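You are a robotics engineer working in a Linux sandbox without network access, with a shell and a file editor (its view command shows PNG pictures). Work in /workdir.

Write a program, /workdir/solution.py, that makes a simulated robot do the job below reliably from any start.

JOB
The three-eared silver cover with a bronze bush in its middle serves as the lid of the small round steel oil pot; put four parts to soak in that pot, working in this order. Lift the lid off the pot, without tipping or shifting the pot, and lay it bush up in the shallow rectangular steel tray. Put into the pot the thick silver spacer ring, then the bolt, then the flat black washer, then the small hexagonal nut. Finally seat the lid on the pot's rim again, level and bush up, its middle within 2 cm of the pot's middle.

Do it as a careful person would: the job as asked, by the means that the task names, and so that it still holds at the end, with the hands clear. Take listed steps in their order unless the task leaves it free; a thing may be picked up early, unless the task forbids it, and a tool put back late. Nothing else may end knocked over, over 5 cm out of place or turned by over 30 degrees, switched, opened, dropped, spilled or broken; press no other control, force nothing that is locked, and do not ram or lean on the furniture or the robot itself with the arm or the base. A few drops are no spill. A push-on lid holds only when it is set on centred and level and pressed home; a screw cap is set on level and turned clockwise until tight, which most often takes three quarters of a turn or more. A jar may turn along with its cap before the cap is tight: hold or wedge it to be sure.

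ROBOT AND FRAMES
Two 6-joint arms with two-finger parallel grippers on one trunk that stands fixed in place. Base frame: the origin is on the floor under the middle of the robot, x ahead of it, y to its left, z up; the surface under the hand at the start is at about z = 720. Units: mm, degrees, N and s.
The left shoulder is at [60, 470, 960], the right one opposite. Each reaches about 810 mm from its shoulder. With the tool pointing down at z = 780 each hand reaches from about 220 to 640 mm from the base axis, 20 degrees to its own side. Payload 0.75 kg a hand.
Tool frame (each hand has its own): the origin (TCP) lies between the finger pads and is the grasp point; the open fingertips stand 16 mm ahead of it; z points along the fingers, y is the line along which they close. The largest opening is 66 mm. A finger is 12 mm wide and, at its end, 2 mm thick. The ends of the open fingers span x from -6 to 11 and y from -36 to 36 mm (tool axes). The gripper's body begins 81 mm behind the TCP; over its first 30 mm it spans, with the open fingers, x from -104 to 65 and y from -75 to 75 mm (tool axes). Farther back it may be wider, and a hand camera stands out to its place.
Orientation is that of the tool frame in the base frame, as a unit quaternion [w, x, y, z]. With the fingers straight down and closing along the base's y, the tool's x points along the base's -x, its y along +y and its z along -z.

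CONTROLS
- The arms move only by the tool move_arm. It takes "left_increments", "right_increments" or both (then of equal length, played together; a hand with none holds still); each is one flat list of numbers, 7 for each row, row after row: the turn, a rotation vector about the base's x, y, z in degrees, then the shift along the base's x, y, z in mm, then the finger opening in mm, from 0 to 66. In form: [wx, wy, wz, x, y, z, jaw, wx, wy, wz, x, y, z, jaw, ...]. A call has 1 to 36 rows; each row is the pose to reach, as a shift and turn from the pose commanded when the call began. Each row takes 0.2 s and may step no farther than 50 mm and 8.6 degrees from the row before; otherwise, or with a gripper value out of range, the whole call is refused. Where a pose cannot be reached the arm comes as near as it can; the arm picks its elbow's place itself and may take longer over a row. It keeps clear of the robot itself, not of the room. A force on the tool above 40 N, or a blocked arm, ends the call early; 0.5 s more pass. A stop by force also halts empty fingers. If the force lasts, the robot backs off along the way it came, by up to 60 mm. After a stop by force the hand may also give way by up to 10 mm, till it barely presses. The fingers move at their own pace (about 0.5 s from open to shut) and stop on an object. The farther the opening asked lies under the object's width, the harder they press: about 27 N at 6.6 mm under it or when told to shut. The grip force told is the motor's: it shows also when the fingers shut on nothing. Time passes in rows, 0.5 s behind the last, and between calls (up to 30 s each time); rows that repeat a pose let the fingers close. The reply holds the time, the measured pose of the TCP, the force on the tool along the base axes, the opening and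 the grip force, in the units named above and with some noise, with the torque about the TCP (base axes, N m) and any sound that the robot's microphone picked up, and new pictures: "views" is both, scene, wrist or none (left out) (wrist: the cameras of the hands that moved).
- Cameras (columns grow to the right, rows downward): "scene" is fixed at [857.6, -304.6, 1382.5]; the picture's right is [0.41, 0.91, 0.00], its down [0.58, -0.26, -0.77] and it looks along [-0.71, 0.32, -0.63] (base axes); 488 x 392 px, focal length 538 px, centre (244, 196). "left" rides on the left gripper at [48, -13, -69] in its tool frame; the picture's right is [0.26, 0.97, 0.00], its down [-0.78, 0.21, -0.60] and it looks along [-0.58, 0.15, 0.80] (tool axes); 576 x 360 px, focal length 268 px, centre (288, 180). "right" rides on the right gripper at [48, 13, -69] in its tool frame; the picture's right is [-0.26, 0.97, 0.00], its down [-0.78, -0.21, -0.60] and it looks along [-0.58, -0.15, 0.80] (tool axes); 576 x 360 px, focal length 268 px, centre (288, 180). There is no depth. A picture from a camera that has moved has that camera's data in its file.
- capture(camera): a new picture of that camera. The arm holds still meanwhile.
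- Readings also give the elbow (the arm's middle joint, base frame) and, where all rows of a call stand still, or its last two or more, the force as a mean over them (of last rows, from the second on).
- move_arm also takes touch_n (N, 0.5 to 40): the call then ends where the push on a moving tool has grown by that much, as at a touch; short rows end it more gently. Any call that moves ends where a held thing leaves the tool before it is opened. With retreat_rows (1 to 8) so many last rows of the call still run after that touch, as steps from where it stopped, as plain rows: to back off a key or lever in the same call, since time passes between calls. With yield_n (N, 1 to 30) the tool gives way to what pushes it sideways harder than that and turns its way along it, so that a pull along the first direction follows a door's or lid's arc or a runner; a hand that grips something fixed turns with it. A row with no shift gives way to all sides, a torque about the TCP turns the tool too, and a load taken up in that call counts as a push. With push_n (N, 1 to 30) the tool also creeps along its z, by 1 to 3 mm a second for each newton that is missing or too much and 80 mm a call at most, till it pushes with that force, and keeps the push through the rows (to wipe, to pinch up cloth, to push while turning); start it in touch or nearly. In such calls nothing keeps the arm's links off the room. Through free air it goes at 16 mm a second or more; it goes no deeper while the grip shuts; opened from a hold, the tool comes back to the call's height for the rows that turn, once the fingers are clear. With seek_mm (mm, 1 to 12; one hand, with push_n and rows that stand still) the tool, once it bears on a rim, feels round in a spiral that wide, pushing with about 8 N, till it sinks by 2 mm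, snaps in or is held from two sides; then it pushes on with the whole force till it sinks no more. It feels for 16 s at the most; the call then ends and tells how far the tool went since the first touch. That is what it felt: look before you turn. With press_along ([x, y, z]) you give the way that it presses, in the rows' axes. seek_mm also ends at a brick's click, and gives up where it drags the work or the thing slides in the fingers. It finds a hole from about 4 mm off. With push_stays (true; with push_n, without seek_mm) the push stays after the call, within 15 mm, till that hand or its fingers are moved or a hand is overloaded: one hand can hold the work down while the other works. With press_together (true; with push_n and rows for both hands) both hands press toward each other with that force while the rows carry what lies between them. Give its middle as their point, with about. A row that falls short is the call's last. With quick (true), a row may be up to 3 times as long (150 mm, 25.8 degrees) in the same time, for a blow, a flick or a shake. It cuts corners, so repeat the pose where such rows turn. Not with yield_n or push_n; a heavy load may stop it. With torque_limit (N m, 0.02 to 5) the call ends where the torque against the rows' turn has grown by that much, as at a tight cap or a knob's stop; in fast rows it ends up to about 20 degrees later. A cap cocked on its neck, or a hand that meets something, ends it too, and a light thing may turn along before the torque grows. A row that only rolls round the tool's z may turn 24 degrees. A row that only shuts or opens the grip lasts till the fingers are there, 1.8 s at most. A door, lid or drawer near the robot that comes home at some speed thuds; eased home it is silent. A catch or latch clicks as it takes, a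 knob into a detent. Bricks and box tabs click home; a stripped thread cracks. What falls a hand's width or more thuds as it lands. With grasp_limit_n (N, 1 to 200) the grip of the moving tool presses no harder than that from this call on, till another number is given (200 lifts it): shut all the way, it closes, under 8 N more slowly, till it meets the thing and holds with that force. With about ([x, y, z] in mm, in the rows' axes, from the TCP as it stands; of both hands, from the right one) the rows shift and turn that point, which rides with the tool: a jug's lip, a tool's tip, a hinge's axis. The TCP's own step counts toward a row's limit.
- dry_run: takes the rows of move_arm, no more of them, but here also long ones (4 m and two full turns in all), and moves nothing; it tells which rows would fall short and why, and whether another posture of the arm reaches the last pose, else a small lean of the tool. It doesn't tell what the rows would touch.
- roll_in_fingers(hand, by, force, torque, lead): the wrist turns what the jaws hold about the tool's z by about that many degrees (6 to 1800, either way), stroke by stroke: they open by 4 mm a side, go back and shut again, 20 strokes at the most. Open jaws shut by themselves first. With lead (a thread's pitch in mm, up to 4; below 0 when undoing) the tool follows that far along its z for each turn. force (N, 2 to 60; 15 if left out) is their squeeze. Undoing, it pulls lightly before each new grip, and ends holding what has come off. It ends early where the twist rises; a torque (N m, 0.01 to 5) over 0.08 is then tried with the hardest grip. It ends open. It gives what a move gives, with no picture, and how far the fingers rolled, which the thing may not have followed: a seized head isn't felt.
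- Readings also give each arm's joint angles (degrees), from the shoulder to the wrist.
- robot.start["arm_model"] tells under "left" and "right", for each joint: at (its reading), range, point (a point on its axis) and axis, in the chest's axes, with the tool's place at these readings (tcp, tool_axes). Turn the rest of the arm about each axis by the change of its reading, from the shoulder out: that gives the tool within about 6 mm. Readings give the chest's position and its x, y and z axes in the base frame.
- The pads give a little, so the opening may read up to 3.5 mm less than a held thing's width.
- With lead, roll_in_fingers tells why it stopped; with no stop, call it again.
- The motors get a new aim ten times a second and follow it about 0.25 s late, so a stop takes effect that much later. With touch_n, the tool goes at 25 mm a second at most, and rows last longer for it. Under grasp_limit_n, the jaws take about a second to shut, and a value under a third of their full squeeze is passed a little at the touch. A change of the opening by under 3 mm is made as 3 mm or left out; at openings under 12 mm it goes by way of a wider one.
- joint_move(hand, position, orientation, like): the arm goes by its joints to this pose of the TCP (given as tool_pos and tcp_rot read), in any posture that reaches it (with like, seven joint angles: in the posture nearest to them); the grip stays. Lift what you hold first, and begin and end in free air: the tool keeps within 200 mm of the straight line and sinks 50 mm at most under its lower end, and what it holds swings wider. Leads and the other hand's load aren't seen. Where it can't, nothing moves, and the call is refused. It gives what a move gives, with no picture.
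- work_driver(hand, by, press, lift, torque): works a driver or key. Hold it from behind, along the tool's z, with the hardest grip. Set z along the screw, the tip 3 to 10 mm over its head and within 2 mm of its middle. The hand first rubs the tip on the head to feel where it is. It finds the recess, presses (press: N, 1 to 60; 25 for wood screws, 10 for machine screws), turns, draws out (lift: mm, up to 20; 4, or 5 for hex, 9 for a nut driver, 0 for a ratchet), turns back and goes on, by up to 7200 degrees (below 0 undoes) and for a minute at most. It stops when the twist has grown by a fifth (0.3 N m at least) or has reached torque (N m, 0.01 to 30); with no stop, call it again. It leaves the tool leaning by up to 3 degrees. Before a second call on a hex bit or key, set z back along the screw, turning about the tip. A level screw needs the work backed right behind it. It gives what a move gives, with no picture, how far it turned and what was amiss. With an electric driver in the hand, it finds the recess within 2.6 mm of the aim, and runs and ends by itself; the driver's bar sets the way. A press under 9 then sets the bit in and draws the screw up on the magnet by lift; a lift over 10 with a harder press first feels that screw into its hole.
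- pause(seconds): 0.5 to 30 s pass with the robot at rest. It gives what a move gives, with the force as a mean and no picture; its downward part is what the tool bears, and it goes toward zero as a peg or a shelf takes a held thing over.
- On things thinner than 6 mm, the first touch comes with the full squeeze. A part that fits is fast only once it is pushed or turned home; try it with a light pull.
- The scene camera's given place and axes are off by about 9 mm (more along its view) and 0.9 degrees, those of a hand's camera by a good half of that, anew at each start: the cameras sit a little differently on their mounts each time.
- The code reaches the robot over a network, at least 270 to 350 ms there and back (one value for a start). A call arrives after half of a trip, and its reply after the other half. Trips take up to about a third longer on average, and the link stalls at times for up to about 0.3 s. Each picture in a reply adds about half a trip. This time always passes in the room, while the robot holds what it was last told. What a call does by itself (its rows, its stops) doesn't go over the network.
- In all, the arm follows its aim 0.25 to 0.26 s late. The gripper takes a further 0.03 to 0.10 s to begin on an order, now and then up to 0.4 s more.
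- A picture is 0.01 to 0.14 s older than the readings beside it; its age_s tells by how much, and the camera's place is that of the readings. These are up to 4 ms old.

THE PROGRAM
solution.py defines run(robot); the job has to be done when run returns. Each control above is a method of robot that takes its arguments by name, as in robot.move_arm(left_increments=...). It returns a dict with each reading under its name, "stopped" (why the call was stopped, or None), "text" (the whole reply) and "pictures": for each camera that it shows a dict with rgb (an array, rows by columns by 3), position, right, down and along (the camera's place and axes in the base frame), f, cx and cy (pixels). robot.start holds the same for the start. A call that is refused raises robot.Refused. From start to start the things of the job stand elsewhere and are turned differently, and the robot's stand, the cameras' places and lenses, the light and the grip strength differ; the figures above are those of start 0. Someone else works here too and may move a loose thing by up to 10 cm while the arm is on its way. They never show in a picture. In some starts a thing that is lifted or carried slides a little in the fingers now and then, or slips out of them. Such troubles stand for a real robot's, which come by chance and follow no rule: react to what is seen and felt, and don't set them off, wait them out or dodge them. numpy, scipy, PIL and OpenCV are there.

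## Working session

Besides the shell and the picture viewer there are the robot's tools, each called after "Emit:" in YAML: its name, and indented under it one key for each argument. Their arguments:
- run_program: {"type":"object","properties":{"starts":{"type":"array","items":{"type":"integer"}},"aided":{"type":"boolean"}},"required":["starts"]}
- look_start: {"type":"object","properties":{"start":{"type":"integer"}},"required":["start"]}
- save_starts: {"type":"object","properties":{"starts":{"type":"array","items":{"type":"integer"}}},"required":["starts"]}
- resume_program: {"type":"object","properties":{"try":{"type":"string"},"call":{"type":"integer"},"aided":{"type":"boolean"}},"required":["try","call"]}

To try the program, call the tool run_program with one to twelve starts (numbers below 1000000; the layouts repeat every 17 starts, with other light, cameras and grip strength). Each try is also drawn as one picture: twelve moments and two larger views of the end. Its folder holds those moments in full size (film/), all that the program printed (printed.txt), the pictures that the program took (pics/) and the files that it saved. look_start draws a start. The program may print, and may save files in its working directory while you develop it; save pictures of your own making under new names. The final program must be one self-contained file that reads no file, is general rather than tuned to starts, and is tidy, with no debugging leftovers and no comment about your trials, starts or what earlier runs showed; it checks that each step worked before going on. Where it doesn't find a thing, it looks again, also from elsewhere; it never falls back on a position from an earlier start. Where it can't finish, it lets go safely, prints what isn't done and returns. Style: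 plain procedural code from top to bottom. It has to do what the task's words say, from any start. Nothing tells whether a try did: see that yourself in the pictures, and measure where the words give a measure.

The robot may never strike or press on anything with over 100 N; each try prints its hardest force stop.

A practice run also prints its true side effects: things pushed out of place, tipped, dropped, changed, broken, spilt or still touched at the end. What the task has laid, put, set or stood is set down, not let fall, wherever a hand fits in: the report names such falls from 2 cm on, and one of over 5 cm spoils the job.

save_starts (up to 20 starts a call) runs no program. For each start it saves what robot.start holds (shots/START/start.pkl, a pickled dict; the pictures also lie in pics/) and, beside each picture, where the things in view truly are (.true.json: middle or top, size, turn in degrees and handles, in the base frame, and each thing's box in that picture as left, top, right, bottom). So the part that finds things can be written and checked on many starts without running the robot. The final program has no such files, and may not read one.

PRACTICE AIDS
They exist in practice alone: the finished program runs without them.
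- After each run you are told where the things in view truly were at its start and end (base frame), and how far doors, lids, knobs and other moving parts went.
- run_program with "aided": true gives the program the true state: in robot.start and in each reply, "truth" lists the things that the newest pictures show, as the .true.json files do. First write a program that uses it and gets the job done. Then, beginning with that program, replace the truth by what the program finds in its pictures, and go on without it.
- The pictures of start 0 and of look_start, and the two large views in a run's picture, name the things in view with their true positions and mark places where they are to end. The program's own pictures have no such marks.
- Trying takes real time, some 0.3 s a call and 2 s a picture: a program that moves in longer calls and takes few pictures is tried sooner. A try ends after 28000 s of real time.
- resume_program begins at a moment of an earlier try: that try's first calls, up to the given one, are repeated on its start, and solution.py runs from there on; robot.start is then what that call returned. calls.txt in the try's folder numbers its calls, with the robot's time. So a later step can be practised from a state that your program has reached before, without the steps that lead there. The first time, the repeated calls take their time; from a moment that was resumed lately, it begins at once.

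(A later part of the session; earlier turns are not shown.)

```bash
cd /workdir && ls && ls runs && wc -l dev/p*.py dev/hook.py && cat dev/p1_arm.py
```

```text
dev
m.png
m_left.png
m_lid.png
m_right.png
m_scene0.png
m_scene1.png
pics
runs
shots
solution.py
start0
summ.py
002_start0
003_start0
004_start0
005_start1
005_start2
005_start3
005_start4
005_start5
005_start6
005_start7
005_start8
006_start10
006_start11
006_start12
006_start13
006_start14
006_start15
006_start16
006_start9
007_start0
008_start0
008_start3
008_start9
009_start0
009_start9
010_start0
011_start5
012_start0
012_start1
012_start2
012_start3
  313 dev/p1_arm.py
  124 dev/p2_cal.py
  138 dev/p3_see.py
  177 dev/p4_plan.py
  272 dev/p5_job.py
    9 dev/pick.py
   19 dev/plat.py
   66 dev/hook.py
 1118 total
from types import SimpleNamespace

import cv2
import numpy as np
from scipy.fft import fft2, ifft2, next_fast_len
from scipy.spatial import cKDTree
from scipy.spatial.distance import cdist
from scipy.spatial.transform import Rotation

HANDS = ("left", "right")
JOINTS = [0, 1, 3, 4, 5, 6]     # the readings list a seventh joint that never moves
TIP = np.array([3.5, 0.0, 15.5])    # middle of the fingertips' ends, tool frame
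OPEN = 66.0
BENCH = 720.0   # roughly; it is measured in the pictures
DOWN = np.diag([-1.0, 1, -1])
UP = np.array([0.0, 0, 1, 0, 0, 0])
# how far each soft joint stays behind its command: degrees, and degrees for each N m of the arm's weight
FRICTION = np.array([0.1, 0.5, 0.36, 0.12, 0.17, 0.13])
LOAD_FRICTION = np.array([0, 0.085, 0, 0, 0, 0])
SAG = np.array([0, 0.17, 0.1, 0, 0, 0])

state = SimpleNamespace()


# ---------------------------------------------------------------- kinematics

def turn(degrees):
    """Rotation matrices from rotation vectors in degrees."""
    return Rotation.from_rotvec(degrees, degrees=True).as_matrix()


def turn_between(start, end):
    return Rotation.from_matrix(end @ start.T).as_rotvec(degrees=True)


def tool_axes(yaw, tilt=0.0, lean=0.0):
    """Fingers down, camera facing yaw; tilt swings the tips forward, lean to the left."""
    angles = np.stack(np.broadcast_arrays(yaw, np.negative(tilt), lean), -1)
    return Rotation.from_euler("ZYX", angles, degrees=True).as_matrix() @ DOWN


def forward(hand, angles):
    """Fingertip place, tool axes, and each joint's point and axis, for one or many postures."""
    arm = state.arms[hand]
    angles = np.asarray(angles, float)
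    rot = np.broadcast_to(np.eye(3), angles.shape[:-1] + (3, 3))
    shift = np.zeros(angles.shape[:-1] + (3,))
    points, axes = [], []
    for j in range(6):
        point = rot @ arm.points[j] + shift
        points.append(point)
        axes.append(rot @ arm.axes[j])
        rot = rot @ turn((angles[..., j, None] - arm.at[j]) * arm.axes[j])
        shift = point - rot @ arm.points[j]
    return rot @ arm.tip + shift, rot @ arm.tool, np.stack(points, -2), np.stack(axes, -2)


def inverse(hand, tips, axes):
    """Postures (elbow up, wrist unflipped) for many poses, and which of them were reached."""
    tips, axes = np.atleast_2d(tips), np.reshape(axes, (-1, 3, 3))
    arm = state.arms[hand]
    side = arm.axes[0][2]
    out = tips - 215 * axes[:, :, 2] - arm.points[1]
    bearing = np.degrees(np.arctan2(out[:, 1], out[:, 0]))
    facing = np.degrees(np.arctan2(-axes[:, 0, 1], axes[:, 1, 1]))
    angles = np.tile([0.0, 20, 90, 0, 70, 0], (len(tips), 1))
    angles[:, 0] = side * bearing
    angles[:, 5] = side * wrap(bearing - facing)
    for _ in range(20):
        at, rot, points, pivots = forward(hand, angles)
        twist = Rotation.from_matrix(axes @ rot.transpose(0, 2, 1)).as_rotvec()
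        error = np.hstack([tips - at, 200 * twist])
        if np.abs(error).max() < 0.02:
            break
        jac = np.concatenate([np.cross(pivots, at[:, None] - points), 200 * pivots], 2)
        normal = jac @ jac.transpose(0, 2, 1) + 50 * np.eye(6)
        step = np.degrees(np.linalg.solve(normal, jac @ error[..., None])[..., 0])
        angles += step * np.minimum(1, 25 / np.abs(step).max(1, keepdims=True).clip(1e-9))
    return angles, np.abs(error).max(1) < 0.5


def wrap(degrees):
    return (degrees + 180) % 360 - 180


def strain(hand, poses):
    """How awkward each pose is for the arm; endless where it has no room left in a joint."""
    angles, reached = inverse(hand, poses[:, :3], tool_axes(*poses[:, 3:].T))
    low, high = [-170, -95, 41, -75, 14, -160], [170, 66, 165, 75, 118, 160]
    _, _, elbow, forearm, wrist, roll = angles.T
    cost = (np.maximum(56 - elbow, 0) / 8) ** 2 + (np.maximum(35 - wrist, 0) / 12) ** 2
    cost += (forearm / 50) ** 2 + (roll / 90) ** 2
    return np.where(reached & np.all((angles > low) & (angles < high), 1), cost, np.inf)


def gravity_torque(points, axes, tip):
    """Rough torque of the arm's own weight about each joint (N m)."""
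    ends = np.concatenate([points[..., 1:, :], tip[..., None, :]], -2)
    middles = (ends[..., :-1, :] + ends[..., 1:, :]) / 2
    weights = np.triu(np.tile([7.8, 3.4, 3.9, 1.2, 7.8], (6, 1)), -1)
    levers = (middles[..., None, :, :] - points[..., None, :]) / 1000
    return np.einsum("jk,...jki,...ji->...j", weights, np.cross(levers, [0, 0, -1]), axes)


def misread(errors, torque):
    """Degrees by which each joint truly stands beyond its reading."""
    return errors[:6] + torque * np.array([0, errors[6], errors[7], 0, 0, 0])


def correction(errors, points, axes, torque):
    """Turn and shift that carry a pose as it is read into the pose as it truly is."""
    offsets = misread(errors, torque)
    rot = np.broadcast_to(np.eye(3), points.shape[:-2] + (3, 3))
    shift = np.zeros(points.shape[:-2] + (3,))
    for j in range(5, -1, -1):
        step = turn(axes[..., j, :] * offsets[..., j, None])
        pivot = points[..., j, :]
        shift = pivot + np.einsum("...ij,...j->...i", step, shift - pivot)
        rot = step @ rot
    return rot, shift


def correction_at(hand, angles):
    tip, _, points, axes = forward(hand, angles)
    return correction(state.errors[hand], points, axes, gravity_torque(points, axes, tip))


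def read_pose(hand):
    """TCP and tool axes as the motors tell them."""
    w, x, y, z = state.reply[hand + "_tcp_rot"]
    return np.array(state.reply[hand + "_tool_pos"], float), Rotation.from_quat([x, y, z, w]).as_matrix()


def read_angles(hand):
    return np.array(state.reply[hand + "_joint angles"], float)[JOINTS]


def true_pose(hand):
    """Fingertip place and tool axes after calibration."""
    tcp, axes = read_pose(hand)
    rot, shift = correction_at(hand, read_angles(hand))
    return rot @ (tcp + axes @ TIP) + shift, rot @ axes


def pose_now(hand):
    """The true pose as fingertip x, y, z, then yaw, tilt, lean."""
    tip, axes = true_pose(hand)
    yaw, pitch, lean = Rotation.from_matrix(axes @ DOWN).as_euler("ZYX", degrees=True)
    aim = state.aim[hand][3]
    return np.r_[tip, aim + wrap(yaw - aim), -pitch, lean]


def postures(hand, poses):
    return inverse(hand, poses[:, :3], tool_axes(*poses[:, 3:].T))[0]


def commands(hand, angles, ways=0.0):
    """The TCP poses to ask for so that the joints truly get to these angles, each moving its way (+1 or -1)."""
    tip, _, points, axes = forward(hand, angles)
    torque = gravity_torque(points, axes, tip)
    trailing = ways * (FRICTION + LOAD_FRICTION * abs(torque)) - SAG * torque
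    tips, axes, _, _ = forward(hand, angles - misread(state.errors[hand], torque) + trailing)
    return list(zip(tips - axes @ TIP, axes))


# -------------------------------------------------------------------- motion

def begin(robot):
    start = robot.start
    state.robot, state.reply = robot, start
    chest, chest_axes = np.array(start["chest position"]), np.array(start["chest axes"])
    state.arms = {}
    for hand in HANDS:
        model = start["arm_model"][hand]
        axes = np.array(model["axis"])[JOINTS] @ chest_axes
        tool = Rotation.from_matrix((np.array(model["tool_axes"]) @ chest_axes).T).as_matrix()
        state.arms[hand] = SimpleNamespace(
            at=np.array(model["at"])[JOINTS], tool=tool,
            points=np.array(model["point"])[JOINTS] @ chest_axes + chest,
            axes=axes / np.linalg.norm(axes, axis=1, keepdims=True),
            tip=np.array(model["tcp"]) @ chest_axes + chest + tool @ TIP)
    state.errors = {hand: np.zeros(14) for hand in HANDS}
    state.aim = {hand: np.r_[true_pose(hand)[0], 0, 0, 0] for hand in HANDS}
    state.command = {hand: resting_command(hand) for hand in HANDS}
    state.jaw = {hand: OPEN for hand in HANDS}
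    state.views, state.calibrated = [], False


def resting_command(hand):
    """The command under which the arm stays where it is without pressing on anything."""
    return commands(hand, postures(hand, pose_now(hand)[None]))[0]


def rows_for(hand, way):
    tcp, rot = state.command[hand]
    return {hand + "_increments": [float(value) for place, frame in way
                                   for value in (*turn_between(rot, frame), *(place - tcp), state.jaw[hand])]}


def send(hand, way):
    """One call of move_arm; False if the arm was stopped or fell short."""
    state.reply = state.robot.move_arm(**rows_for(hand, way))
    whole = not state.reply["stopped"] and "as far as the arm can" not in state.reply["text"]
    state.command[hand] = way[-1] if whole else resting_command(hand)
    return whole


def within_reach(hand, pose, longest=588.0):
    """The pose, drawn toward the shoulder if the wrist would be too far from it."""
    out = pose[:3] - 215 * tool_axes(*pose[3:])[:, 2] - state.arms[hand].points[1]
    spare = np.sqrt(max(longest ** 2 - out[2] ** 2, 1.0)) / np.hypot(*out[:2])
    return pose - np.r_[out[:2] * max(1 - spare, 0), 0, 0, 0, 0]


def way_to(hand, poses, step):
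    """Commands, one for each row, that ease the hand from where it is through the given poses."""
    last = pose_now(hand)
    line = [last]
    for pose in poses:
        change = pose - last
        count = int(1.5 * max(np.linalg.norm(change[:3]) / step, np.linalg.norm(change[3:]) / 8)) + 2
        line += [within_reach(hand, last + change * np.sin(np.pi / 2 * (i + 1) / count) ** 2) for i in range(count)]
        last = pose
    angles = postures(hand, np.array(line))
    ways, standing = np.zeros_like(angles), angles[0]
    for i in range(1, len(angles)):
        moves = abs(angles[i] - standing) > 0.12
        ways[i] = np.where(moves, np.sign(angles[i] - standing), ways[i - 1])
        standing = np.where(moves, angles[i], standing)
    way, (tcp, rot) = [], state.command[hand]
    for place, frame in commands(hand, angles, ways)[1:]:
        twist = turn_between(rot, frame)
        count = int(max(np.linalg.norm(place - tcp) / 48, np.linalg.norm(twist) / 8.5)) + 1
        way += [(tcp + (place - tcp) * i / count, turn(twist * i / count) @ rot) for i in range(1, count + 1)]
        tcp, rot = place, frame
    return way + [way[-1]]


def follow(hand, poses, step):
    """Go through poses (fingertip x, y, z, then yaw, tilt, lean); False if that was cut short."""
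    way = way_to(hand, poses, step)
    state.aim[hand] = within_reach(hand, poses[-1])
    return all(send(hand, way[i:i + 30]) for i in range(0, len(way), 30))


def trim(hand):
    """After a move in free air, book most of the miss on the command, so that the next move makes up for it."""
    (tip, axes), aim, (tcp, rot) = true_pose(hand), state.aim[hand], state.command[hand]
    state.command[hand] = tcp + 0.7 * (tip - aim[:3]), turn(0.7 * turn_between(tool_axes(*aim[3:]), axes)) @ rot


def width(hand):
    return state.reply[hand + "_gripper_width"]


def move(hand, *poses, step=32.0):
    """A move through free air. It ends where a load slips out; after another stop it goes on more slowly."""
    goal = np.array(poses[-1], float)
    for attempt in range(3):
        if follow(hand, np.array(poses, float), step / (1 + attempt)):
            trim(hand)
            return
        if follow(hand, [within_reach(hand, pose_now(hand) + 20 * UP, 575)], 8):
            trim(hand)
        if width(hand) < 3:
            return
        poses = [goal + max(state.aim[hand][2] - goal[2], 0) * UP, goal]
    raise RuntimeError(f"the {hand} arm is stopped on its way")


def lower(hand, pose):
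    """Go slowly down to a pose. Returns how far above it the hand stays, as when something is in the way."""
    whole = follow(hand, [pose], 8)
    short = true_pose(hand)[0][2] - pose[2]
    if whole and short < 2:
        trim(hand)
    return short


def feel_down(hand, pose):
    """Lower in short steps to a pose, or until something is in the way. True if it is."""
    top = true_pose(hand)[0][2]
    for z in np.linspace(top, pose[2], max(int((top - pose[2]) / 4.5), 0) + 2)[1:]:
        if lower(hand, np.r_[pose[:2], z, pose[3:]]) > 3.5:
            return True
    return False


def rise(hand, by):
    move(hand, pose_now(hand) + by * UP, step=10)


def set_jaw(hand, opening):
    """Let the arm come to rest where it is, then open or shut the fingers."""
    rest = resting_command(hand)
    send(hand, [rest])
    state.jaw[hand] = float(opening)
    send(hand, [rest] * 3)


def look(hand):
    """Take a picture with a hand's camera and keep it with the arm's posture."""
    picture = state.robot.capture(camera=hand)["pictures"][hand]
    frame = np.array([picture["right"], picture["down"], picture["along"]], float).T
    view = SimpleNamespace(
        hand=hand, rgb=np.ascontiguousarray(picture["rgb"]), f=picture["f"],
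        centre=np.array([picture["cx"], picture["cy"]]) - 0.5,
        read_place=np.array(picture["position"], float), read_axes=Rotation.from_matrix(frame).as_matrix(),
        angles=read_angles(hand), read_tool=read_pose(hand), width=width(hand))
    view.shade = shades(view.rgb)
    place_camera(view)
    state.views.append(view)
    return view
```

```bash
cd /workdir && cat dev/p2_cal.py dev/p3_see.py
```

```text
# ------------------------------------------------------------------- cameras

# a finger's corners when the jaws are shut, tool frame
FINGER = np.array([[8, 0, 15.5], [-1, 0, 15.5], [8, 1.5, 15.5], [-1, 1.5, 15.5], [19.5, 25, -30], [-21, 25, -30],
                   [29, 29, -46], [30, 29, -55], [-30, 29, -55], [30, 3, -55], [-30, 3, -55], [29, 3, -46]])


def shades(rgb):
    """Log brightness and goldness of a picture, with the camera's colour cast taken out."""
    light = np.log(cv2.GaussianBlur(rgb.astype(np.float32), (0, 0), 0.6) + 20)
    light -= np.median(light[:120], (0, 1))
    red, green, blue = light.transpose(2, 0, 1)
    return np.dstack([light.mean(2), np.clip(2.5 * (np.minimum(red, green + 0.1) - blue), 0, 1)])


def place_camera(view):
    """Give a view its camera's calibrated place and axes."""
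    errors = state.errors[view.hand]
    rot, shift = correction_at(view.hand, view.angles)
    view.place = rot @ (view.read_place + view.read_axes @ errors[8:11]) + shift
    view.axes = rot @ view.read_axes @ turn(errors[11:14])
    tcp, axes = view.read_tool
    view.tcp, view.tool = rot @ tcp + shift, rot @ axes
    view.open = np.ones(view.rgb.shape[:2], np.uint8)
    for side in (-1, 1):
        corners = (FINGER + [0, view.width / 2, 0]) * [1, side, 1]
        hide(view, view.tcp + corners @ view.tool.T, 16 if state.calibrated else 36)


def hide(view, corners, margin):
    """Mark the part of a picture that a convex body with these corners covers."""
    outline = cv2.convexHull(pixels(view, corners).clip(-9000, 9000).astype(np.int32))
    cv2.fillConvexPoly(view.open, outline, 0)
    cv2.polylines(view.open, [outline], True, 0, margin)


def pixels(view, points):
    local = (points - view.place) @ view.axes
    return local[..., :2] / np.maximum(local[..., 2:], 2.0) * view.f + view.centre


def from_above(view, image, xs, ys, z):
    """An image of a view resampled on a level plane (rows along x), and where that is really seen."""
    grid = np.stack(np.meshgrid(xs, ys, [z], indexing="ij"), -1)[:, :, 0]
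    where = pixels(view, grid).astype(np.float32)
    seen = cv2.remap(view.open, where, None, cv2.INTER_NEAREST)
    return cv2.remap(image, where, None, cv2.INTER_CUBIC, borderMode=cv2.BORDER_REPLICATE), seen


def landmarks(view):
    """Distinct spots of a picture: rays in the camera's axes, rough places, and descriptors."""
    xs, ys, z = np.arange(190.0, 760), np.arange(-520.0, 520), BENCH + 20
    grey = cv2.cvtColor(view.rgb, cv2.COLOR_RGB2GRAY)
    grey = cv2.convertScaleAbs(grey, alpha=130 / np.median(grey[view.open > 0]))
    top, seen = from_above(view, grey, xs, ys, z)
    sift = cv2.SIFT_create(1500, contrastThreshold=0.015, enable_precise_upscale=True)
    spots = sift.detect(top, cv2.erode(seen, np.ones((11, 11), np.uint8)))
    spots = list({spot.pt: spot for spot in spots if spot.size < 20}.values())
    if not spots:
        return np.zeros((0, 3)), np.zeros((0, 3)), np.zeros((0, 128), np.float32)
    for spot in spots:
        spot.angle = 0
    spots, descriptors = sift.compute(top, spots)
    places = np.array([[xs[0] + spot.pt[1], ys[0] + spot.pt[0], z] for spot in spots])
    rays = (places - view.place) @ view.axes
    rays /= np.linalg.norm(rays, axis=1, keepdims=True)
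    descriptors /= np.linalg.norm(descriptors, axis=1, keepdims=True)
    return rays, places, descriptors


def pair_landmarks(views):
    """The same spot in two pictures: the views' numbers and the two rays, for each such pair."""
    marks = [landmarks(view) for view in views]
    pairs = []
    for i, (rays, places, descriptors) in enumerate(marks):
        for j, (other_rays, other_places, other_descriptors) in enumerate(marks[:i]):
            if min(len(rays), len(other_rays)) < 2:
                continue
            unlike = np.sqrt(np.maximum(2 - 2 * descriptors @ other_descriptors.T, 0))
            unlike[cdist(places, other_places) > 90] = 2
            best, (first, second) = unlike.argmin(1), np.partition(unlike, 1, axis=1)[:, :2].T
            good = (first < 0.7 * np.minimum(second, 0.75)) & (unlike.argmin(0)[best] == np.arange(len(best)))
            pairs += [(i, j, *rays[k], *other_rays[best[k]]) for k in np.flatnonzero(good)]
    return np.array(pairs).reshape(-1, 8)


def calibrate(views):
    """Fit joint offsets, sag and camera mounts so that rays to the same spot meet."""
    pairs = pair_landmarks(views)
    first, second = pairs[:, :2].T.astype(int)
    groups = []
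    for hand in HANDS:
        own = [i for i, view in enumerate(views) if view.hand == hand]
        tip, _, points, axes = forward(hand, [views[i].angles for i in own])
        groups.append((own, points, axes, gravity_torque(points, axes, tip),
                       np.array([views[i].read_place for i in own]), np.array([views[i].read_axes for i in own])))
    spread = np.tile([2.5, 1.0, 1.5, 4, 2, 2.5, 0.05, 0.1, 4, 4, 8, 0.5, 0.5, 0.5], 2)

    def misses(errors):
        places, frames = np.zeros((len(views), 3)), np.zeros((len(views), 3, 3))
        for own_errors, (own, points, axes, torque, read_places, read_axes) in zip(errors.reshape(2, -1), groups):
            rot, shift = correction(own_errors, points, axes, torque)
            places[own] = np.einsum("nij,nj->ni", rot, read_places + read_axes @ own_errors[8:11]) + shift
            frames[own] = rot @ read_axes @ turn(own_errors[11:14])
        ray = np.einsum("nij,nj->ni", frames[first], pairs[:, 2:5])
        other = np.einsum("nij,nj->ni", frames[second], pairs[:, 5:8])
        base = places[second] - places[first]
        normal, other_normal = np.cross(base, ray), np.cross(base, other)
        return views[0].f * (normal * other).sum(1) / np.sqrt((normal ** 2 + other_normal ** 2).sum(1))

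    errors = np.concatenate([state.errors[hand] for hand in HANDS])
    for scale in np.geomspace(3 if state.calibrated else 20, 0.5, 16):
        miss = misses(errors)
        weight = 0.6 * (scale / (scale ** 2 + miss ** 2) if state.calibrated else 1 / np.hypot(scale, miss))
        jac = np.stack([(misses(errors + 1e-4 * step) - miss) / 1e-4 for step in np.eye(len(errors))], 1)
        errors = errors - np.linalg.lstsq(np.vstack([jac * weight[:, None], np.diag(1 / spread)]),
                                          np.r_[miss * weight, errors / spread], rcond=None)[0]
    state.errors = dict(zip(HANDS, errors.reshape(2, -1)))
    state.calibrated = True
    for view in state.views:
        place_camera(view)
    return misses(errors)


# ------------------------------------------------------------ finding things
#
# Pictures are laid over each other on a level plane. Edges that truly lie at that height
# add up and are compared with a thing's outlines. An outline is a signed distance function
# of points in the plane, written as complex numbers x + iy.

def disc(radius):
    return lambda p: abs(p) - radius


def hexagon(across):
    return lambda p: np.max([(p * np.exp(1j * np.pi * k / 3)).real for k in range(6)], 0) - across / 2


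def box(length, width, middle=0.0):
    return lambda p: np.maximum(abs((p - middle).real) - length / 2, abs((p - middle).imag) - width / 2)


def bolt_shape(p):
    return np.minimum(box(60, 12)(p), box(10, 21, -26)(p))


def kind(outline, top, height, reach, enough, marks, turns=(0,), grain=1.0):
    """A thing's outline and top; the height, reach and least score of its marks; the turns and grain to try."""
    return SimpleNamespace(outline=outline, top=top, height=height, reach=reach, enough=enough, marks=marks,
                           turns=np.array(turns, float), grain=grain)


# "dark" and "bright" tell how the inside differs, "edge" is either, "plain" has no edges, "busy" has many inside
KINDS = {
    "lid": kind(disc(50), 31, 31, 18, 0.45, [("dark", disc(10.5)), ("edge", disc(14)), ("gold", disc(12.2))]),
    "pot": kind(disc(40), 50, 50, 44, 0.4, [("edge", disc(39))]),
    "tray": kind(box(170, 210), 25, 25, 145, 0.43,
                 [("edge", box(168, 4, 103j)), ("edge", box(168, 4, -103j)),
                  ("edge", box(4, 208, 83)), ("edge", box(4, 208, -83))], range(0, 180, 3), 2.0),
    "spacer": kind(disc(21), 16, 16, 25, 0.57, [("dark", disc(9)), ("edge", disc(21)), ("plain", disc(15))]),
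    "bolt": kind(bolt_shape, 17, 8, 44, 0.41,
                 [("busy", bolt_shape), ("bright", box(52, 5, 3)), ("dark", lambda p: bolt_shape(p) - 3)],
                 range(0, 360, 6)),
    "washer": kind(disc(12.5), 3, 2.5, 20, 0.55, [("bright", disc(9.3)), ("dark", disc(12.5)), ("plain", disc(4))]),
    "nut": kind(disc(9.5), 8, 7, 22, 0.56, [("dark", disc(4.2)), ("bright", hexagon(15)), ("plain", disc(17))],
                range(0, 60, 10)),
}


def edges(view, xs, ys, z):
    """A view on a level plane: its edges (pointing to the brighter side, at most 1 long), goldness, what is seen."""
    top, seen = from_above(view, view.shade, xs, ys, z)
    grey = np.ascontiguousarray(top[..., 0])
    slope = (cv2.Scharr(grey, -1, 0, 1) + 1j * cv2.Scharr(grey, -1, 1, 0)) / 32
    return seen * slope / np.hypot(abs(slope), 0.03), top[..., 1], seen


def layer(views, xs, ys, z):
    """What the views agree on at height z: signed edges, unsigned edges, edge strength, goldness."""
    total, weights = np.zeros((4, len(xs), len(ys)), np.complex64), np.zeros((len(xs), len(ys)), np.float32)
    for view in views:
        signed, gold, seen = edges(view, xs, ys, z)
        above = view.place[2] - z
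        square = (xs[:, None] - view.place[0]) ** 2 + (ys - view.place[1]) ** 2 + above ** 2
        weight = (seen * (250 * max(above, 0) / square) ** 2).astype(np.float32)
        total += weight * np.array([signed, signed ** 2, abs(signed) ** 2, gold])
        weights += weight
    return total / (weights + 0.02)


def stencil(mark, outline, points):
    """The layer channel that shows a mark, and the weights that measure it."""
    distance = outline(points)
    band = np.exp(-(distance / abs(points[0, 1] - points[0, 0])) ** 2)
    normal = np.gradient(distance, axis=0) + 1j * np.gradient(distance, axis=1)
    normal /= abs(normal) + 1e-9
    if mark == "busy":
        inside, outside = (distance < 0) & (distance > -5), (distance > 0) & (distance < 5)
        return 2, (1.5 * (inside / inside.sum() - outside / outside.sum())).astype(np.complex64)
    channel, pattern = {"dark": (0, normal), "bright": (0, -normal), "edge": (1, normal ** 2),
                        "plain": (2, 1), "gold": (3, 1)}[mark]
    return channel, (band * pattern / band.sum()).astype(np.complex64)


def likeness(name, views, xs, ys, base, turns):
    """For each place of a grid: how much it looks like the thing standing at height base, and its best turn."""
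    model = KINDS[name]
    count = int(model.reach / model.grain)
    ticks = np.arange(-count, count + 1) * model.grain
    wide = [axis[0] + np.arange(-count, len(axis) + count) * model.grain for axis in (xs, ys)]
    size = [next_fast_len(len(axis)) for axis in wide]
    spectra = fft2(layer(views, *wide, base + model.height), size)
    best, best_turn = np.zeros((len(xs), len(ys))), np.zeros((len(xs), len(ys)))
    for yaw in turns:
        points = (ticks[:, None] + 1j * ticks) * np.exp(-1j * np.radians(yaw))
        score = 1.0
        for mark, outline in model.marks:
            channel, weights = stencil(mark, outline, points)
            answer = ifft2(spectra[channel] * fft2(weights, size).conj()).real[:len(xs), :len(ys)]
            score = score * np.clip(1 - answer if mark == "plain" else answer, 0, 1)
        best_turn[score > best] = yaw
        best = np.maximum(best, score)
    return best ** (1 / len(model.marks)), best_turn


def summit(values, ticks):
    """Where evenly spaced values peak, between the ticks."""
    i = int(np.argmax(values))
    if not 0 < i < len(values) - 1:
        return ticks[i]
    before, top, after = values[i - 1:i + 2]
    return ticks[i] + (ticks[1] - ticks[0]) * (after - before) / (4 * top - 2 * before - 2 * after + 1e-12)


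def best_match(name, views, near, within, base, turns, allowed=None):
    ticks = np.arange(-within, within + 0.1, KINDS[name].grain)
    xs, ys = near[0] + ticks, near[1] + ticks
    xs = xs[xs > 170]
    score, yaws = likeness(name, views, xs, ys, base, turns)
    if allowed:
        score = score * allowed(xs[:, None] + 1j * ys)
    i, j = np.unravel_index(score.argmax(), score.shape)
    place = np.array([summit(score[:, j], xs), summit(score[i], ys), base])
    return SimpleNamespace(name=name, place=place, yaw=yaws[i, j], score=score[i, j])


def at_best_height(thing, views, span):
    """The thing with the height at which the views agree best."""
    bases = thing.place[2] + np.arange(-span, span + 0.1, 1.5)
    scores = [best_match(thing.name, views, thing.place, 3 + span // 2, base, [thing.yaw]).score for base in bases]
    return best_match(thing.name, views, thing.place, 3 + span // 2, summit(scores, bases), [thing.yaw])


def find(name, views, near, within, base, allowed=None, sure=1.0):
    """The thing, standing at height base within a square round a place, or None."""
    turns = KINDS[name].turns
    thing = best_match(name, views, near, within, base, turns, allowed)
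    if len(turns) > 1:
        thing = best_match(name, views, thing.place, 4, base, thing.yaw + turns[1] * np.linspace(-1, 1, 9))
    return thing if thing.score > sure * KINDS[name].enough else None
```

```bash
cd /workdir && cat dev/p4_plan.py dev/p5_job.py
```

```text
# ------------------------------------------------------------------ planning

def grip(width, opening, height, radius, period, tilt, lean, slant):
    """Width across the fingers; their opening on the way down; their height over the thing's foot; its radius;
    the turn after which it grips alike; and how many degrees of tilt, lean and slant it readily bears."""
    return SimpleNamespace(width=width, opening=opening, height=height, radius=radius, period=period,
                           tilt=tilt, lean=lean, slant=slant)


GRIPS = {
    "lid": grip(52, 66, 10.5, 50, 0, 12, 2, 0.01),
    "spacer": grip(42, 60, 10, 21, 0, 10, 4, 9),
    "bolt": grip(10, 26, 1.5, 31, 180, 12, 7, 14),
    "washer": grip(25, 40, 0, 12.5, 0, 4, 1, 25),
    "nut": grip(16, 32, 1, 9.5, 60, 10, 5, 25),
}
POT_INSIDE, POT_HEIGHT, FLOOR = 37.0, 50.0, 4.0


def map_clutter(views):
    """Points where the views agree on an edge: the outlines of whatever else stands on the bench."""
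    xs, ys = np.arange(228.0, 740, 2), np.arange(-500.0, 500, 2)
    found = []
    for z in state.bench + np.arange(0.0, 100, 4):
        total, own, count = 0, 0, 0
        for view in views:
            signed, _, seen = edges(view, xs, ys, z)
            total, own, count = total + signed, own + abs(signed) ** 2, count + seen.astype(int)
        agreement = (abs(total) ** 2 - own) / np.maximum(count * (count - 1), 20)
        i, j = np.nonzero(agreement > 0.5)
        found.append(np.c_[xs[i], ys[j], np.full(len(i), z), agreement[i, j]])
    found = np.vstack(found)
    points, wins = found[:, :3], 0
    for view in views:      # of the points on one ray, only the one most agreed on is real
        column, row = pixels(view, points).round().astype(int).T
        inside = np.flatnonzero((column >= 0) & (column < view.open.shape[1]) & (row >= 0) & (row < len(view.open)))
        inside = inside[view.open[row[inside], column[inside]] > 0]
        best, votes = np.zeros(view.open.shape, np.float32), np.zeros(len(points))
        np.maximum.at(best, (row[inside], column[inside]), found[inside, 3])
        best = cv2.dilate(best, np.ones((3, 3)))
        votes[inside] = np.where(found[inside, 3] > best[row[inside], column[inside]] - 0.04, 1, -1)
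        wins = wins + votes
    points = points[wins > 0]
    for name, thing in state.things.items():
        own_height = (points[:, 2] > state.bench + 3) & (points[:, 2] < thing.place[2] + KINDS[name].top + 9)
        points = points[from_outline(thing, points[:, 0] + 1j * points[:, 1]) > np.where(own_height, 12, 2)]
    points = points[np.unique(points // 4, axis=0, return_index=True)[1]]
    return points[cKDTree(points).query_ball_point(points, 10, return_length=True) > 4]


def from_outline(thing, points):
    """How far points (x + iy) lie outside a thing, seen from above."""
    return KINDS[thing.name].outline((points - complex(*thing.place[:2])) * np.exp(-1j * np.radians(thing.yaw)))


def circle(middle, radius, count=24):
    angles = np.linspace(0, 2 * np.pi, count, endpoint=False)
    return middle + radius * np.c_[np.cos(angles), np.sin(angles), np.zeros(count)]


def obstacles(near, besides):
    """Top points of the clutter and of the job's things round a place."""
    ticks = np.arange(-150.0, 150, 3)
    grid = (near[0] + ticks[:, None] + 1j * (near[1] + ticks)).ravel()
    points = [state.clutter[np.hypot(*(state.clutter - near)[:, :2].T) < 150]]
    for name, thing in state.things.items():
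        if name not in besides:
            edge = grid[abs(from_outline(thing, grid) + 1) < 1.5]
            points.append(np.c_[edge.real, edge.imag, np.full(len(edge), thing.place[2] + KINDS[name].top)])
    return np.vstack(points)


def gaps(points, poses, opening):
    """For each pose, the distances from the gripper to the points; below zero where it is in their way."""
    local = np.einsum("npi,nij->npj", points - poses[:, None, :3], tool_axes(*poses[:, 3:].T))
    x, y, back = local[..., 0], abs(local[..., 1]), -local[..., 2]
    fingers = np.max([-back, (-4.5 - 0.44 * back - x) / 1.09, (x - 4.5 - 0.25 * back) / 1.03,
                      (y - opening / 2 - 1 - np.minimum(0.53 * back, 29)) / 1.13], 0)
    body = np.max([82 - back, -112 - x, x - 64, y - 78], 0)
    return np.minimum(fingers, body)


def room(points, poses, opening):
    """The gap to the nearest few points, so that a single false point counts little."""
    far = np.full((len(poses), 4), 99.0)
    return np.sort(np.hstack([gaps(points, poses, opening), far]), 1)[:, :4].mean(1)


def crowding(points, poses, opening):
    """The cost of coming near the points, the bench's edge or the robot's stand, or of reaching over tall things."""
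    height = points[:, 2] - state.bench
    flat, standing, tall = points[height < 7], points[height >= 7], points[height > 28]
    feet = (standing - [0, 0, state.bench]) * [1, 1, 0.4] + [0, 0, state.bench]
    stand = np.array([[186, y, z] for y in np.arange(-520, 520, 25) for z in (780, 805, 830)], float)
    return ((np.maximum(10 - room(np.vstack([standing, feet]), poses, opening), 0) / 2.5) ** 2
            + np.clip(5 - room(flat, poses, opening), 0, 5) / 3
            + np.maximum(-room(tall * [1, 1, 0] + [0, 0, state.bench + 160], poses, opening), 0) / 80
            + (np.maximum(-gaps(stand, poses, opening).min(1), 0) / 4) ** 2)


def backed(pose, by):
    """Poses drawn back along their fingers."""
    pose = np.array(pose, float)
    pose[..., :3] -= by * tool_axes(*pose[..., 3:].T)[..., 2]
    return pose


def stances(hand, tip, yaws, tilts, leans, highest):
    """The poses with the fingertips at a place that the arm can hold there and above it, and their costs."""
    bearing = np.degrees(np.arctan2(*(tip - state.arms[hand].points[1])[1::-1]))
    poses = np.array([[*tip, bearing + wrap(yaw - bearing), tilt, lean]
                      for yaw in yaws for tilt in tilts for lean in leans])
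    above = poses.copy()
    above[:, 2] = highest
    cost = np.maximum(strain(hand, poses), strain(hand, above))
    return poses[np.isfinite(cost)], cost[np.isfinite(cost)]


def plans(thing, goal, hands):
    """Ways to take a thing and to set it down with its foot at goal, best first: hand and the two poses."""
    model, found = GRIPS[thing.name], []
    every_yaw, tilts = np.arange(0.0, 360, 10), np.arange(-12.0, 43, 3)
    yaws = thing.yaw + np.arange(0, 360, model.period) if model.period else every_yaw
    leans = np.arange(-24.0, 25, 6) if model.period else [0.0]
    carry = state.bench + POT_HEIGHT + 25 + model.height
    for hand in hands:
        takes, take_cost = stances(hand, thing.place + [0, 0, model.height], yaws, tilts, leans, thing.place[2] + 45)
        puts, put_cost = stances(hand, goal + [0, 0, model.height], every_yaw, tilts, leans, carry)
        if not len(takes) or not len(puts):
            continue
        take_cost += (takes[:, 4] / model.tilt) ** 2 + (takes[:, 5] / model.lean) ** 2
        besides = ["lid", "pot"] if thing.name == "lid" else [thing.name]
        take_cost += crowding(obstacles(thing.place, besides), takes, model.opening)
        put_cost += (puts[:, 4] / 12) ** 2 + (puts[:, 5] / 8) ** 2
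        put_cost += crowding(obstacles(goal, [thing.name, "pot"]), puts, model.width + 8)
        slant = cdist(takes[:, 4:], puts[:, 4:]) / model.slant
        swing = cdist(takes[:, 3:4], puts[:, 3:4]) / (25 if thing.name == "lid" else 120)
        cost = take_cost[:, None] + put_cost + slant ** 2 + swing ** 2
        found += [(row.min(), hand, take, puts[row.argmin()]) for take, row in zip(takes, cost) if row.min() < 1000]
    return [plan[1:] for plan in sorted(found, key=lambda plan: plan[0])]


def allowed(hand, pose):
    """Whether the robot's own check lets the hand come down to a pose."""
    line = np.array([within_reach(hand, backed(pose, 150), 570), backed(pose, 40), pose])
    return "would fall short" not in state.robot.dry_run(**rows_for(hand, commands(hand, postures(hand, line))))["text"]


def seat_in_pot(name, pose, offset):
    """The pose moved to where the fingers get deepest into the pot, with room for them and for the part,
    whose foot lies at offset from the fingertips."""
    model, pot = GRIPS[name], state.things["pot"].place
    rim = circle(pot + [0, 0, POT_HEIGHT], POT_INSIDE, 72)
    shifts = np.mgrid[-9:10, -9:10].reshape(2, -1).T
    shifts = shifts[np.hypot(*shifts.T) <= np.clip(POT_INSIDE - model.radius - 7, 0, 9)]
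    for z in np.arange(pot[2] + FLOOR - offset[2], pot[2] + POT_HEIGHT):
        poses = np.array([[*(pot[:2] + shift - offset[:2]), z, *pose[3:]] for shift in shifts])
        gap = gaps(rim, poses, model.width + 3).min(1)
        if gap.max() > 2:
            break
    return poses[np.argmax(np.minimum(gap, 7) - 0.05 * np.hypot(*shifts.T))]


def viewpoints(hand, target, count):
    """Easy poses, well apart, from which the hand's camera sees a place in front of its fingers."""
    bearing = np.degrees(np.arctan2(*(target - state.arms[hand].points[1])[1::-1]))
    poses = np.array([[0, 0, 0, bearing + yaw, tilt, lean] for yaw in range(-60, 61, 20)
                      for tilt in range(-20, 41, 10) for lean in range(-20, 21, 10)], float)
    poses[:, :3] = target + tool_axes(*poses[:, 3:].T) @ [25, 0, -175]
    cost = strain(hand, poses) + (poses[:, 4] / 25) ** 2 + (poses[:, 5] / 25) ** 2 + 99 * (poses[:, 0] < 220)
    chosen = []
    while len(chosen) < count and cost.min() < 99:
        chosen.append(poses[cost.argmin()])
        cost = cost + np.maximum(110 - np.linalg.norm(poses[:, :3] - chosen[-1][:3], axis=1), 0) / 15
    return chosen


# ------------------------------------------------------------------- the job

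PARTS = ("spacer", "bolt", "washer", "nut")
# the right hand's poses for looking over the bench; the left hand's mirror them
SURVEY = [(300, -290, 950, -20, -15, 0), (290, -290, 970, 80, -20, 0), (360, -190, 980, 50, -20, 0),
          (280, -130, 970, 80, -25, 0), (440, -110, 930, 150, 0, 0), (330, -40, 950, 50, -3, 0),
          (330, -50, 880, 20, 20, 20), (340, -150, 860, 10, 0, -20), (430, -130, 930, -70, 0, 0),
          (320, -130, 980, 20, -25, 0)]
MIDDLE = np.array([440.0, 0.0])     # of the bench within reach
PARKED = (320, -330, 980, 0, 0, 0)
MIRROR = {"left": np.array([1.0, -1, 1, -1, 1, -1]), "right": np.ones(6)}


def other(hand):
    return HANDS[hand == "left"]


def travel(hand, pose):
    """Take an empty hand to a pose, above everything on the bench, with the other hand out of the way."""
    park(other(hand))
    start, end = state.aim[hand].copy(), np.array(pose, float)
    start[2] = max(start[2], state.bench + 140)
    end[2] = max(end[2], min(start[2], state.bench + 200))
    move(hand, *(within_reach(hand, point, 572) for point in (start, end, np.array(pose, float))))


def park(hand):
    goal, start = PARKED * MIRROR[hand], state.aim[hand].copy()
    if not np.allclose(start[:3], goal[:3]):
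        start[2] = max(start[2], state.bench + 200)
        move(hand, within_reach(hand, start, 572), goal)


def survey():
    """Look over the whole bench with both hands."""
    views = []
    for hand in reversed(HANDS):
        travel(hand, SURVEY[0] * MIRROR[hand])
        for pose in SURVEY:
            move(hand, pose * MIRROR[hand])
            views.append(look(hand))
    return views


def look_round(hand, place, count=3):
    views = []
    state.jaw[hand] = OPEN
    for pose in viewpoints(hand, place, count):
        travel(hand, pose)
        views.append(look(hand))
    return views


def watch(hand, place):
    """A picture of a place from the side, by the hand that is out of the way."""
    pose = PARKED * MIRROR[hand]
    out = place - pose[:3]
    pose[3] = np.degrees(np.arctan2(out[1], out[0]))
    pose[4] = np.degrees(np.arctan2(np.hypot(*out[:2]), -out[2])) - 35
    move(hand, pose)
    return look(hand)


def clear_of(*names):
    """A test for points (x + iy) that lie outside these things."""
    return lambda points: np.min([from_outline(state.things[name], points) for name in names], 0) > 0


def spot(name, views, near, within):
    """A thing as the views show it within a square round a place, wherever it can stand; or None."""
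    if name == "lid":
        found = [find(name, views, near, within, state.bench + base) for base in (POT_HEIGHT, FLOOR)]
        lid = max(filter(None, found), key=lambda thing: thing.score, default=None)
        return lid and at_best_height(lid, views, 12)
    if name in PARTS:
        return (find(name, views, near, within, state.bench, clear_of("tray", "pot", "lid"))
                or find(name, views, near, within, state.bench + FLOOR, clear_of("pot", "lid")))
    return find(name, views, near, within, state.bench)


def search(name, near):
    """Look for a thing again: round a place, then all over the bench."""
    views = look_round(HANDS[int(near[1] < 0)], near)
    thing = spot(name, views, near, 130) or spot(name, survey(), MIDDLE, 450)
    if not thing:
        raise RuntimeError(f"the {name} is nowhere to be seen")
    note(thing)


def note(thing):
    """Keep where a thing is. A lid that lies high up also tells where the pot is."""
    state.things[thing.name] = thing
    if thing.name == "lid" and not state.opened:
        state.things["pot"] = SimpleNamespace(name="pot", place=np.r_[thing.place[:2], state.bench], yaw=0.0)


def take_stock():
    """Calibrate arms and cameras on the bench itself, then find the job's things and the clutter."""
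    views = survey()
    calibrate(views)
    calibrate(views)
    for name in ("lid", "tray", *PARTS):
        thing = spot(name, views, MIDDLE, 450)
        if not thing:
            views = survey()
            thing = spot(name, views, MIDDLE, 450)
        if not thing:
            raise RuntimeError(f"the {name} is nowhere to be seen")
        if name == "lid":
            state.bench = thing.place[2] - POT_HEIGHT
        note(thing)
    state.clutter = map_clutter(views)


def holds(hand, name):
    return -5.5 < width(hand) - GRIPS[name].width < 3.5


def take(hand, name, pose):
    """Come down on a thing, looking on the way, and lift it a little. Returns the pose of the grip, or None."""
    model, pose = GRIPS[name], pose.copy()
    pose[2] += 4.5 * abs(np.sin(np.radians(pose[4]))) + model.width / 2 * abs(np.sin(np.radians(pose[5])))
    state.jaw[hand] = model.opening
    travel(hand, backed(pose, 85))
    for gap in (55, 22):
        move(hand, backed(pose, gap), step=10)
        known = state.things[name]
        seen = find(name, [look(hand)], known.place, 30, known.place[2], sure=0.75)
        if not seen:
            return None
        turned = (seen.yaw - known.yaw + model.period / 2) % model.period - model.period / 2 if model.period else 0
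        if name == "nut" and abs(turned) > 12:      # from close by, its facets can pass for its sides
            seen.yaw, turned = known.yaw, 0
        note(seen)
        if np.linalg.norm(seen.place - known.place) > 10 or abs(turned) > 12:
            return None
        pose += np.r_[seen.place - known.place, turned, 0, 0]
    if lower(hand, pose + 2 * UP) > 5:
        return None
    if name not in ("lid", "spacer"):
        feel_down(hand, pose - (8 if name == "washer" else 0) * UP)
    set_jaw(hand, 0)
    pose = pose_now(hand)
    if holds(hand, name):
        rise(hand, 15)
    return pose if holds(hand, name) else None


def pick_up(name, goal):
    """Take a thing so that it can go to goal. Returns the hand, the pose of the grip and the pose at the goal."""
    for _ in range(5):
        for hand, take_pose, put_pose in plans(state.things[name], goal, HANDS)[:30]:
            if allowed(hand, take_pose) and allowed(hand, put_pose):
                break
        else:
            raise RuntimeError(f"the {name} is out of reach")
        gripped = take(hand, name, take_pose)
        if gripped is not None:
            return hand, gripped, put_pose
        let_go(hand, GRIPS[name].opening)
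        search(name, state.things[name].place)
    raise RuntimeError(f"the {name} can't be gripped")


def let_go(hand, opening):
    set_jaw(hand, opening)
    rise(hand, 50)


def carry(hand, name, pose, hang, clear=22):
    """Bring a thing, whose foot hangs below the fingertips, over a pose: clear of all that stands under its way."""
    start, end = state.aim[hand].copy(), pose.copy()
    under = cdist(state.clutter[:, :2], np.linspace(start[:2], end[:2], 30)).min(1) < GRIPS[name].radius + 20
    start[2] = end[2] = np.max(state.clutter[under, 2], initial=state.bench + POT_HEIGHT) + clear + hang
    if holds(hand, name):
        move(hand, start, end, step=22)


def offset_in_hand(view, name, hang):
    """Where the held thing's foot lies from the fingertips."""
    tip = true_pose(view.hand)[0]
    seen = find(name, [view], tip, 14, tip[2] - hang, sure=0.6)
    return seen.place - tip if seen else np.array([0, 0, -hang])


def set_down(hand, name, pose):
    """Lower a thing until it rests. True if it does so at about the height of the pose."""
    touched = lower(hand, pose + 7 * UP) > 4 or feel_down(hand, pose - 13 * UP)
    return touched and holds(hand, name) and true_pose(hand)[0][2] - pose[2] < 10


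def put_back(hand, name, gripped):
    """Lay a thing down where it was taken. Returns where it is now, also if it has slipped out."""
    if holds(hand, name):
        rise(hand, 15)
        carry(hand, name, gripped, gripped[2] - state.things[name].place[2])
    if holds(hand, name):
        set_down(hand, name, gripped)
    place = np.r_[true_pose(hand)[0][:2], state.bench]
    let_go(hand, GRIPS[name].opening)
    return place


def lay_lid(onto, height, slack):
    """Lay the lid on the middle of the tray or of the pot, level and within slack of that middle."""
    for _ in range(5):
        goal = state.things[onto].place + [0, 0, height]
        hand, gripped, pose = pick_up("lid", goal)
        state.opened = True
        hang = gripped[2] - state.things["lid"].place[2]
        carry(hand, "lid", pose, hang, 50 if onto == "pot" else 22)
        laid = False
        if holds(hand, "lid"):
            seen = find(onto, [watch(other(hand), goal)], goal, 30, state.bench, sure=0.6)
            if seen and np.linalg.norm((seen.place - goal)[:2]) < slack:
                pose[:3] = goal - offset_in_hand(look(hand), "lid", hang)
                laid = set_down(hand, "lid", pose)
        if laid:
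            let_go(hand, OPEN)
            search("lid", goal)
            miss = state.things["lid"].place - goal
            if np.hypot(*miss[:2]) < slack and abs(miss[2]) < 4:
                return
        else:
            search("lid", put_back(hand, "lid", gripped))
            search(onto, goal)
    raise RuntimeError(f"the lid doesn't come to rest on the {onto}")


def lower_into_pot(hand, name, pose, hang):
    """From above the pot, lower a part as far into it as it goes. True if it is well below the rim."""
    view, pot = look(hand), state.things["pot"].place
    seen = find("pot", [view], pot, 25, state.bench, sure=0.6)
    if not seen:
        return False
    note(seen)
    pose, rim = seat_in_pot(name, pose, offset_in_hand(view, name, hang)), state.bench + POT_HEIGHT
    if lower(hand, np.r_[pose[:2], rim + hang + 3, pose[3:]]) < 5:
        feel_down(hand, pose)
    return holds(hand, name) and true_pose(hand)[0][2] - hang < rim - 6


def soak(name):
    """Put a part into the pot."""
    for _ in range(5):
        pot = state.things["pot"].place
        hand, gripped, pose = pick_up(name, pot + [0, 0, 20])
        hang = gripped[2] - state.things[name].place[2]
        carry(hand, name, pose, hang)
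        if holds(hand, name) and lower_into_pot(hand, name, pose, hang):
            let_go(hand, GRIPS[name].width + 4)
            look_round(hand, pot + [0, 0, 20], 2)
            del state.things[name]
            return
        place = put_back(hand, name, gripped)
        search("pot", pot)
        search(name, place)
    raise RuntimeError(f"the {name} doesn't go into the pot")


def run(robot):
    begin(robot)
    state.bench, state.things, state.opened = BENCH, {}, False
    take_stock()
    lay_lid("tray", FLOOR, 20)
    for name in PARTS:
        soak(name)
    lay_lid("pot", POT_HEIGHT, 7)
    for hand in HANDS:
        park(hand)
```

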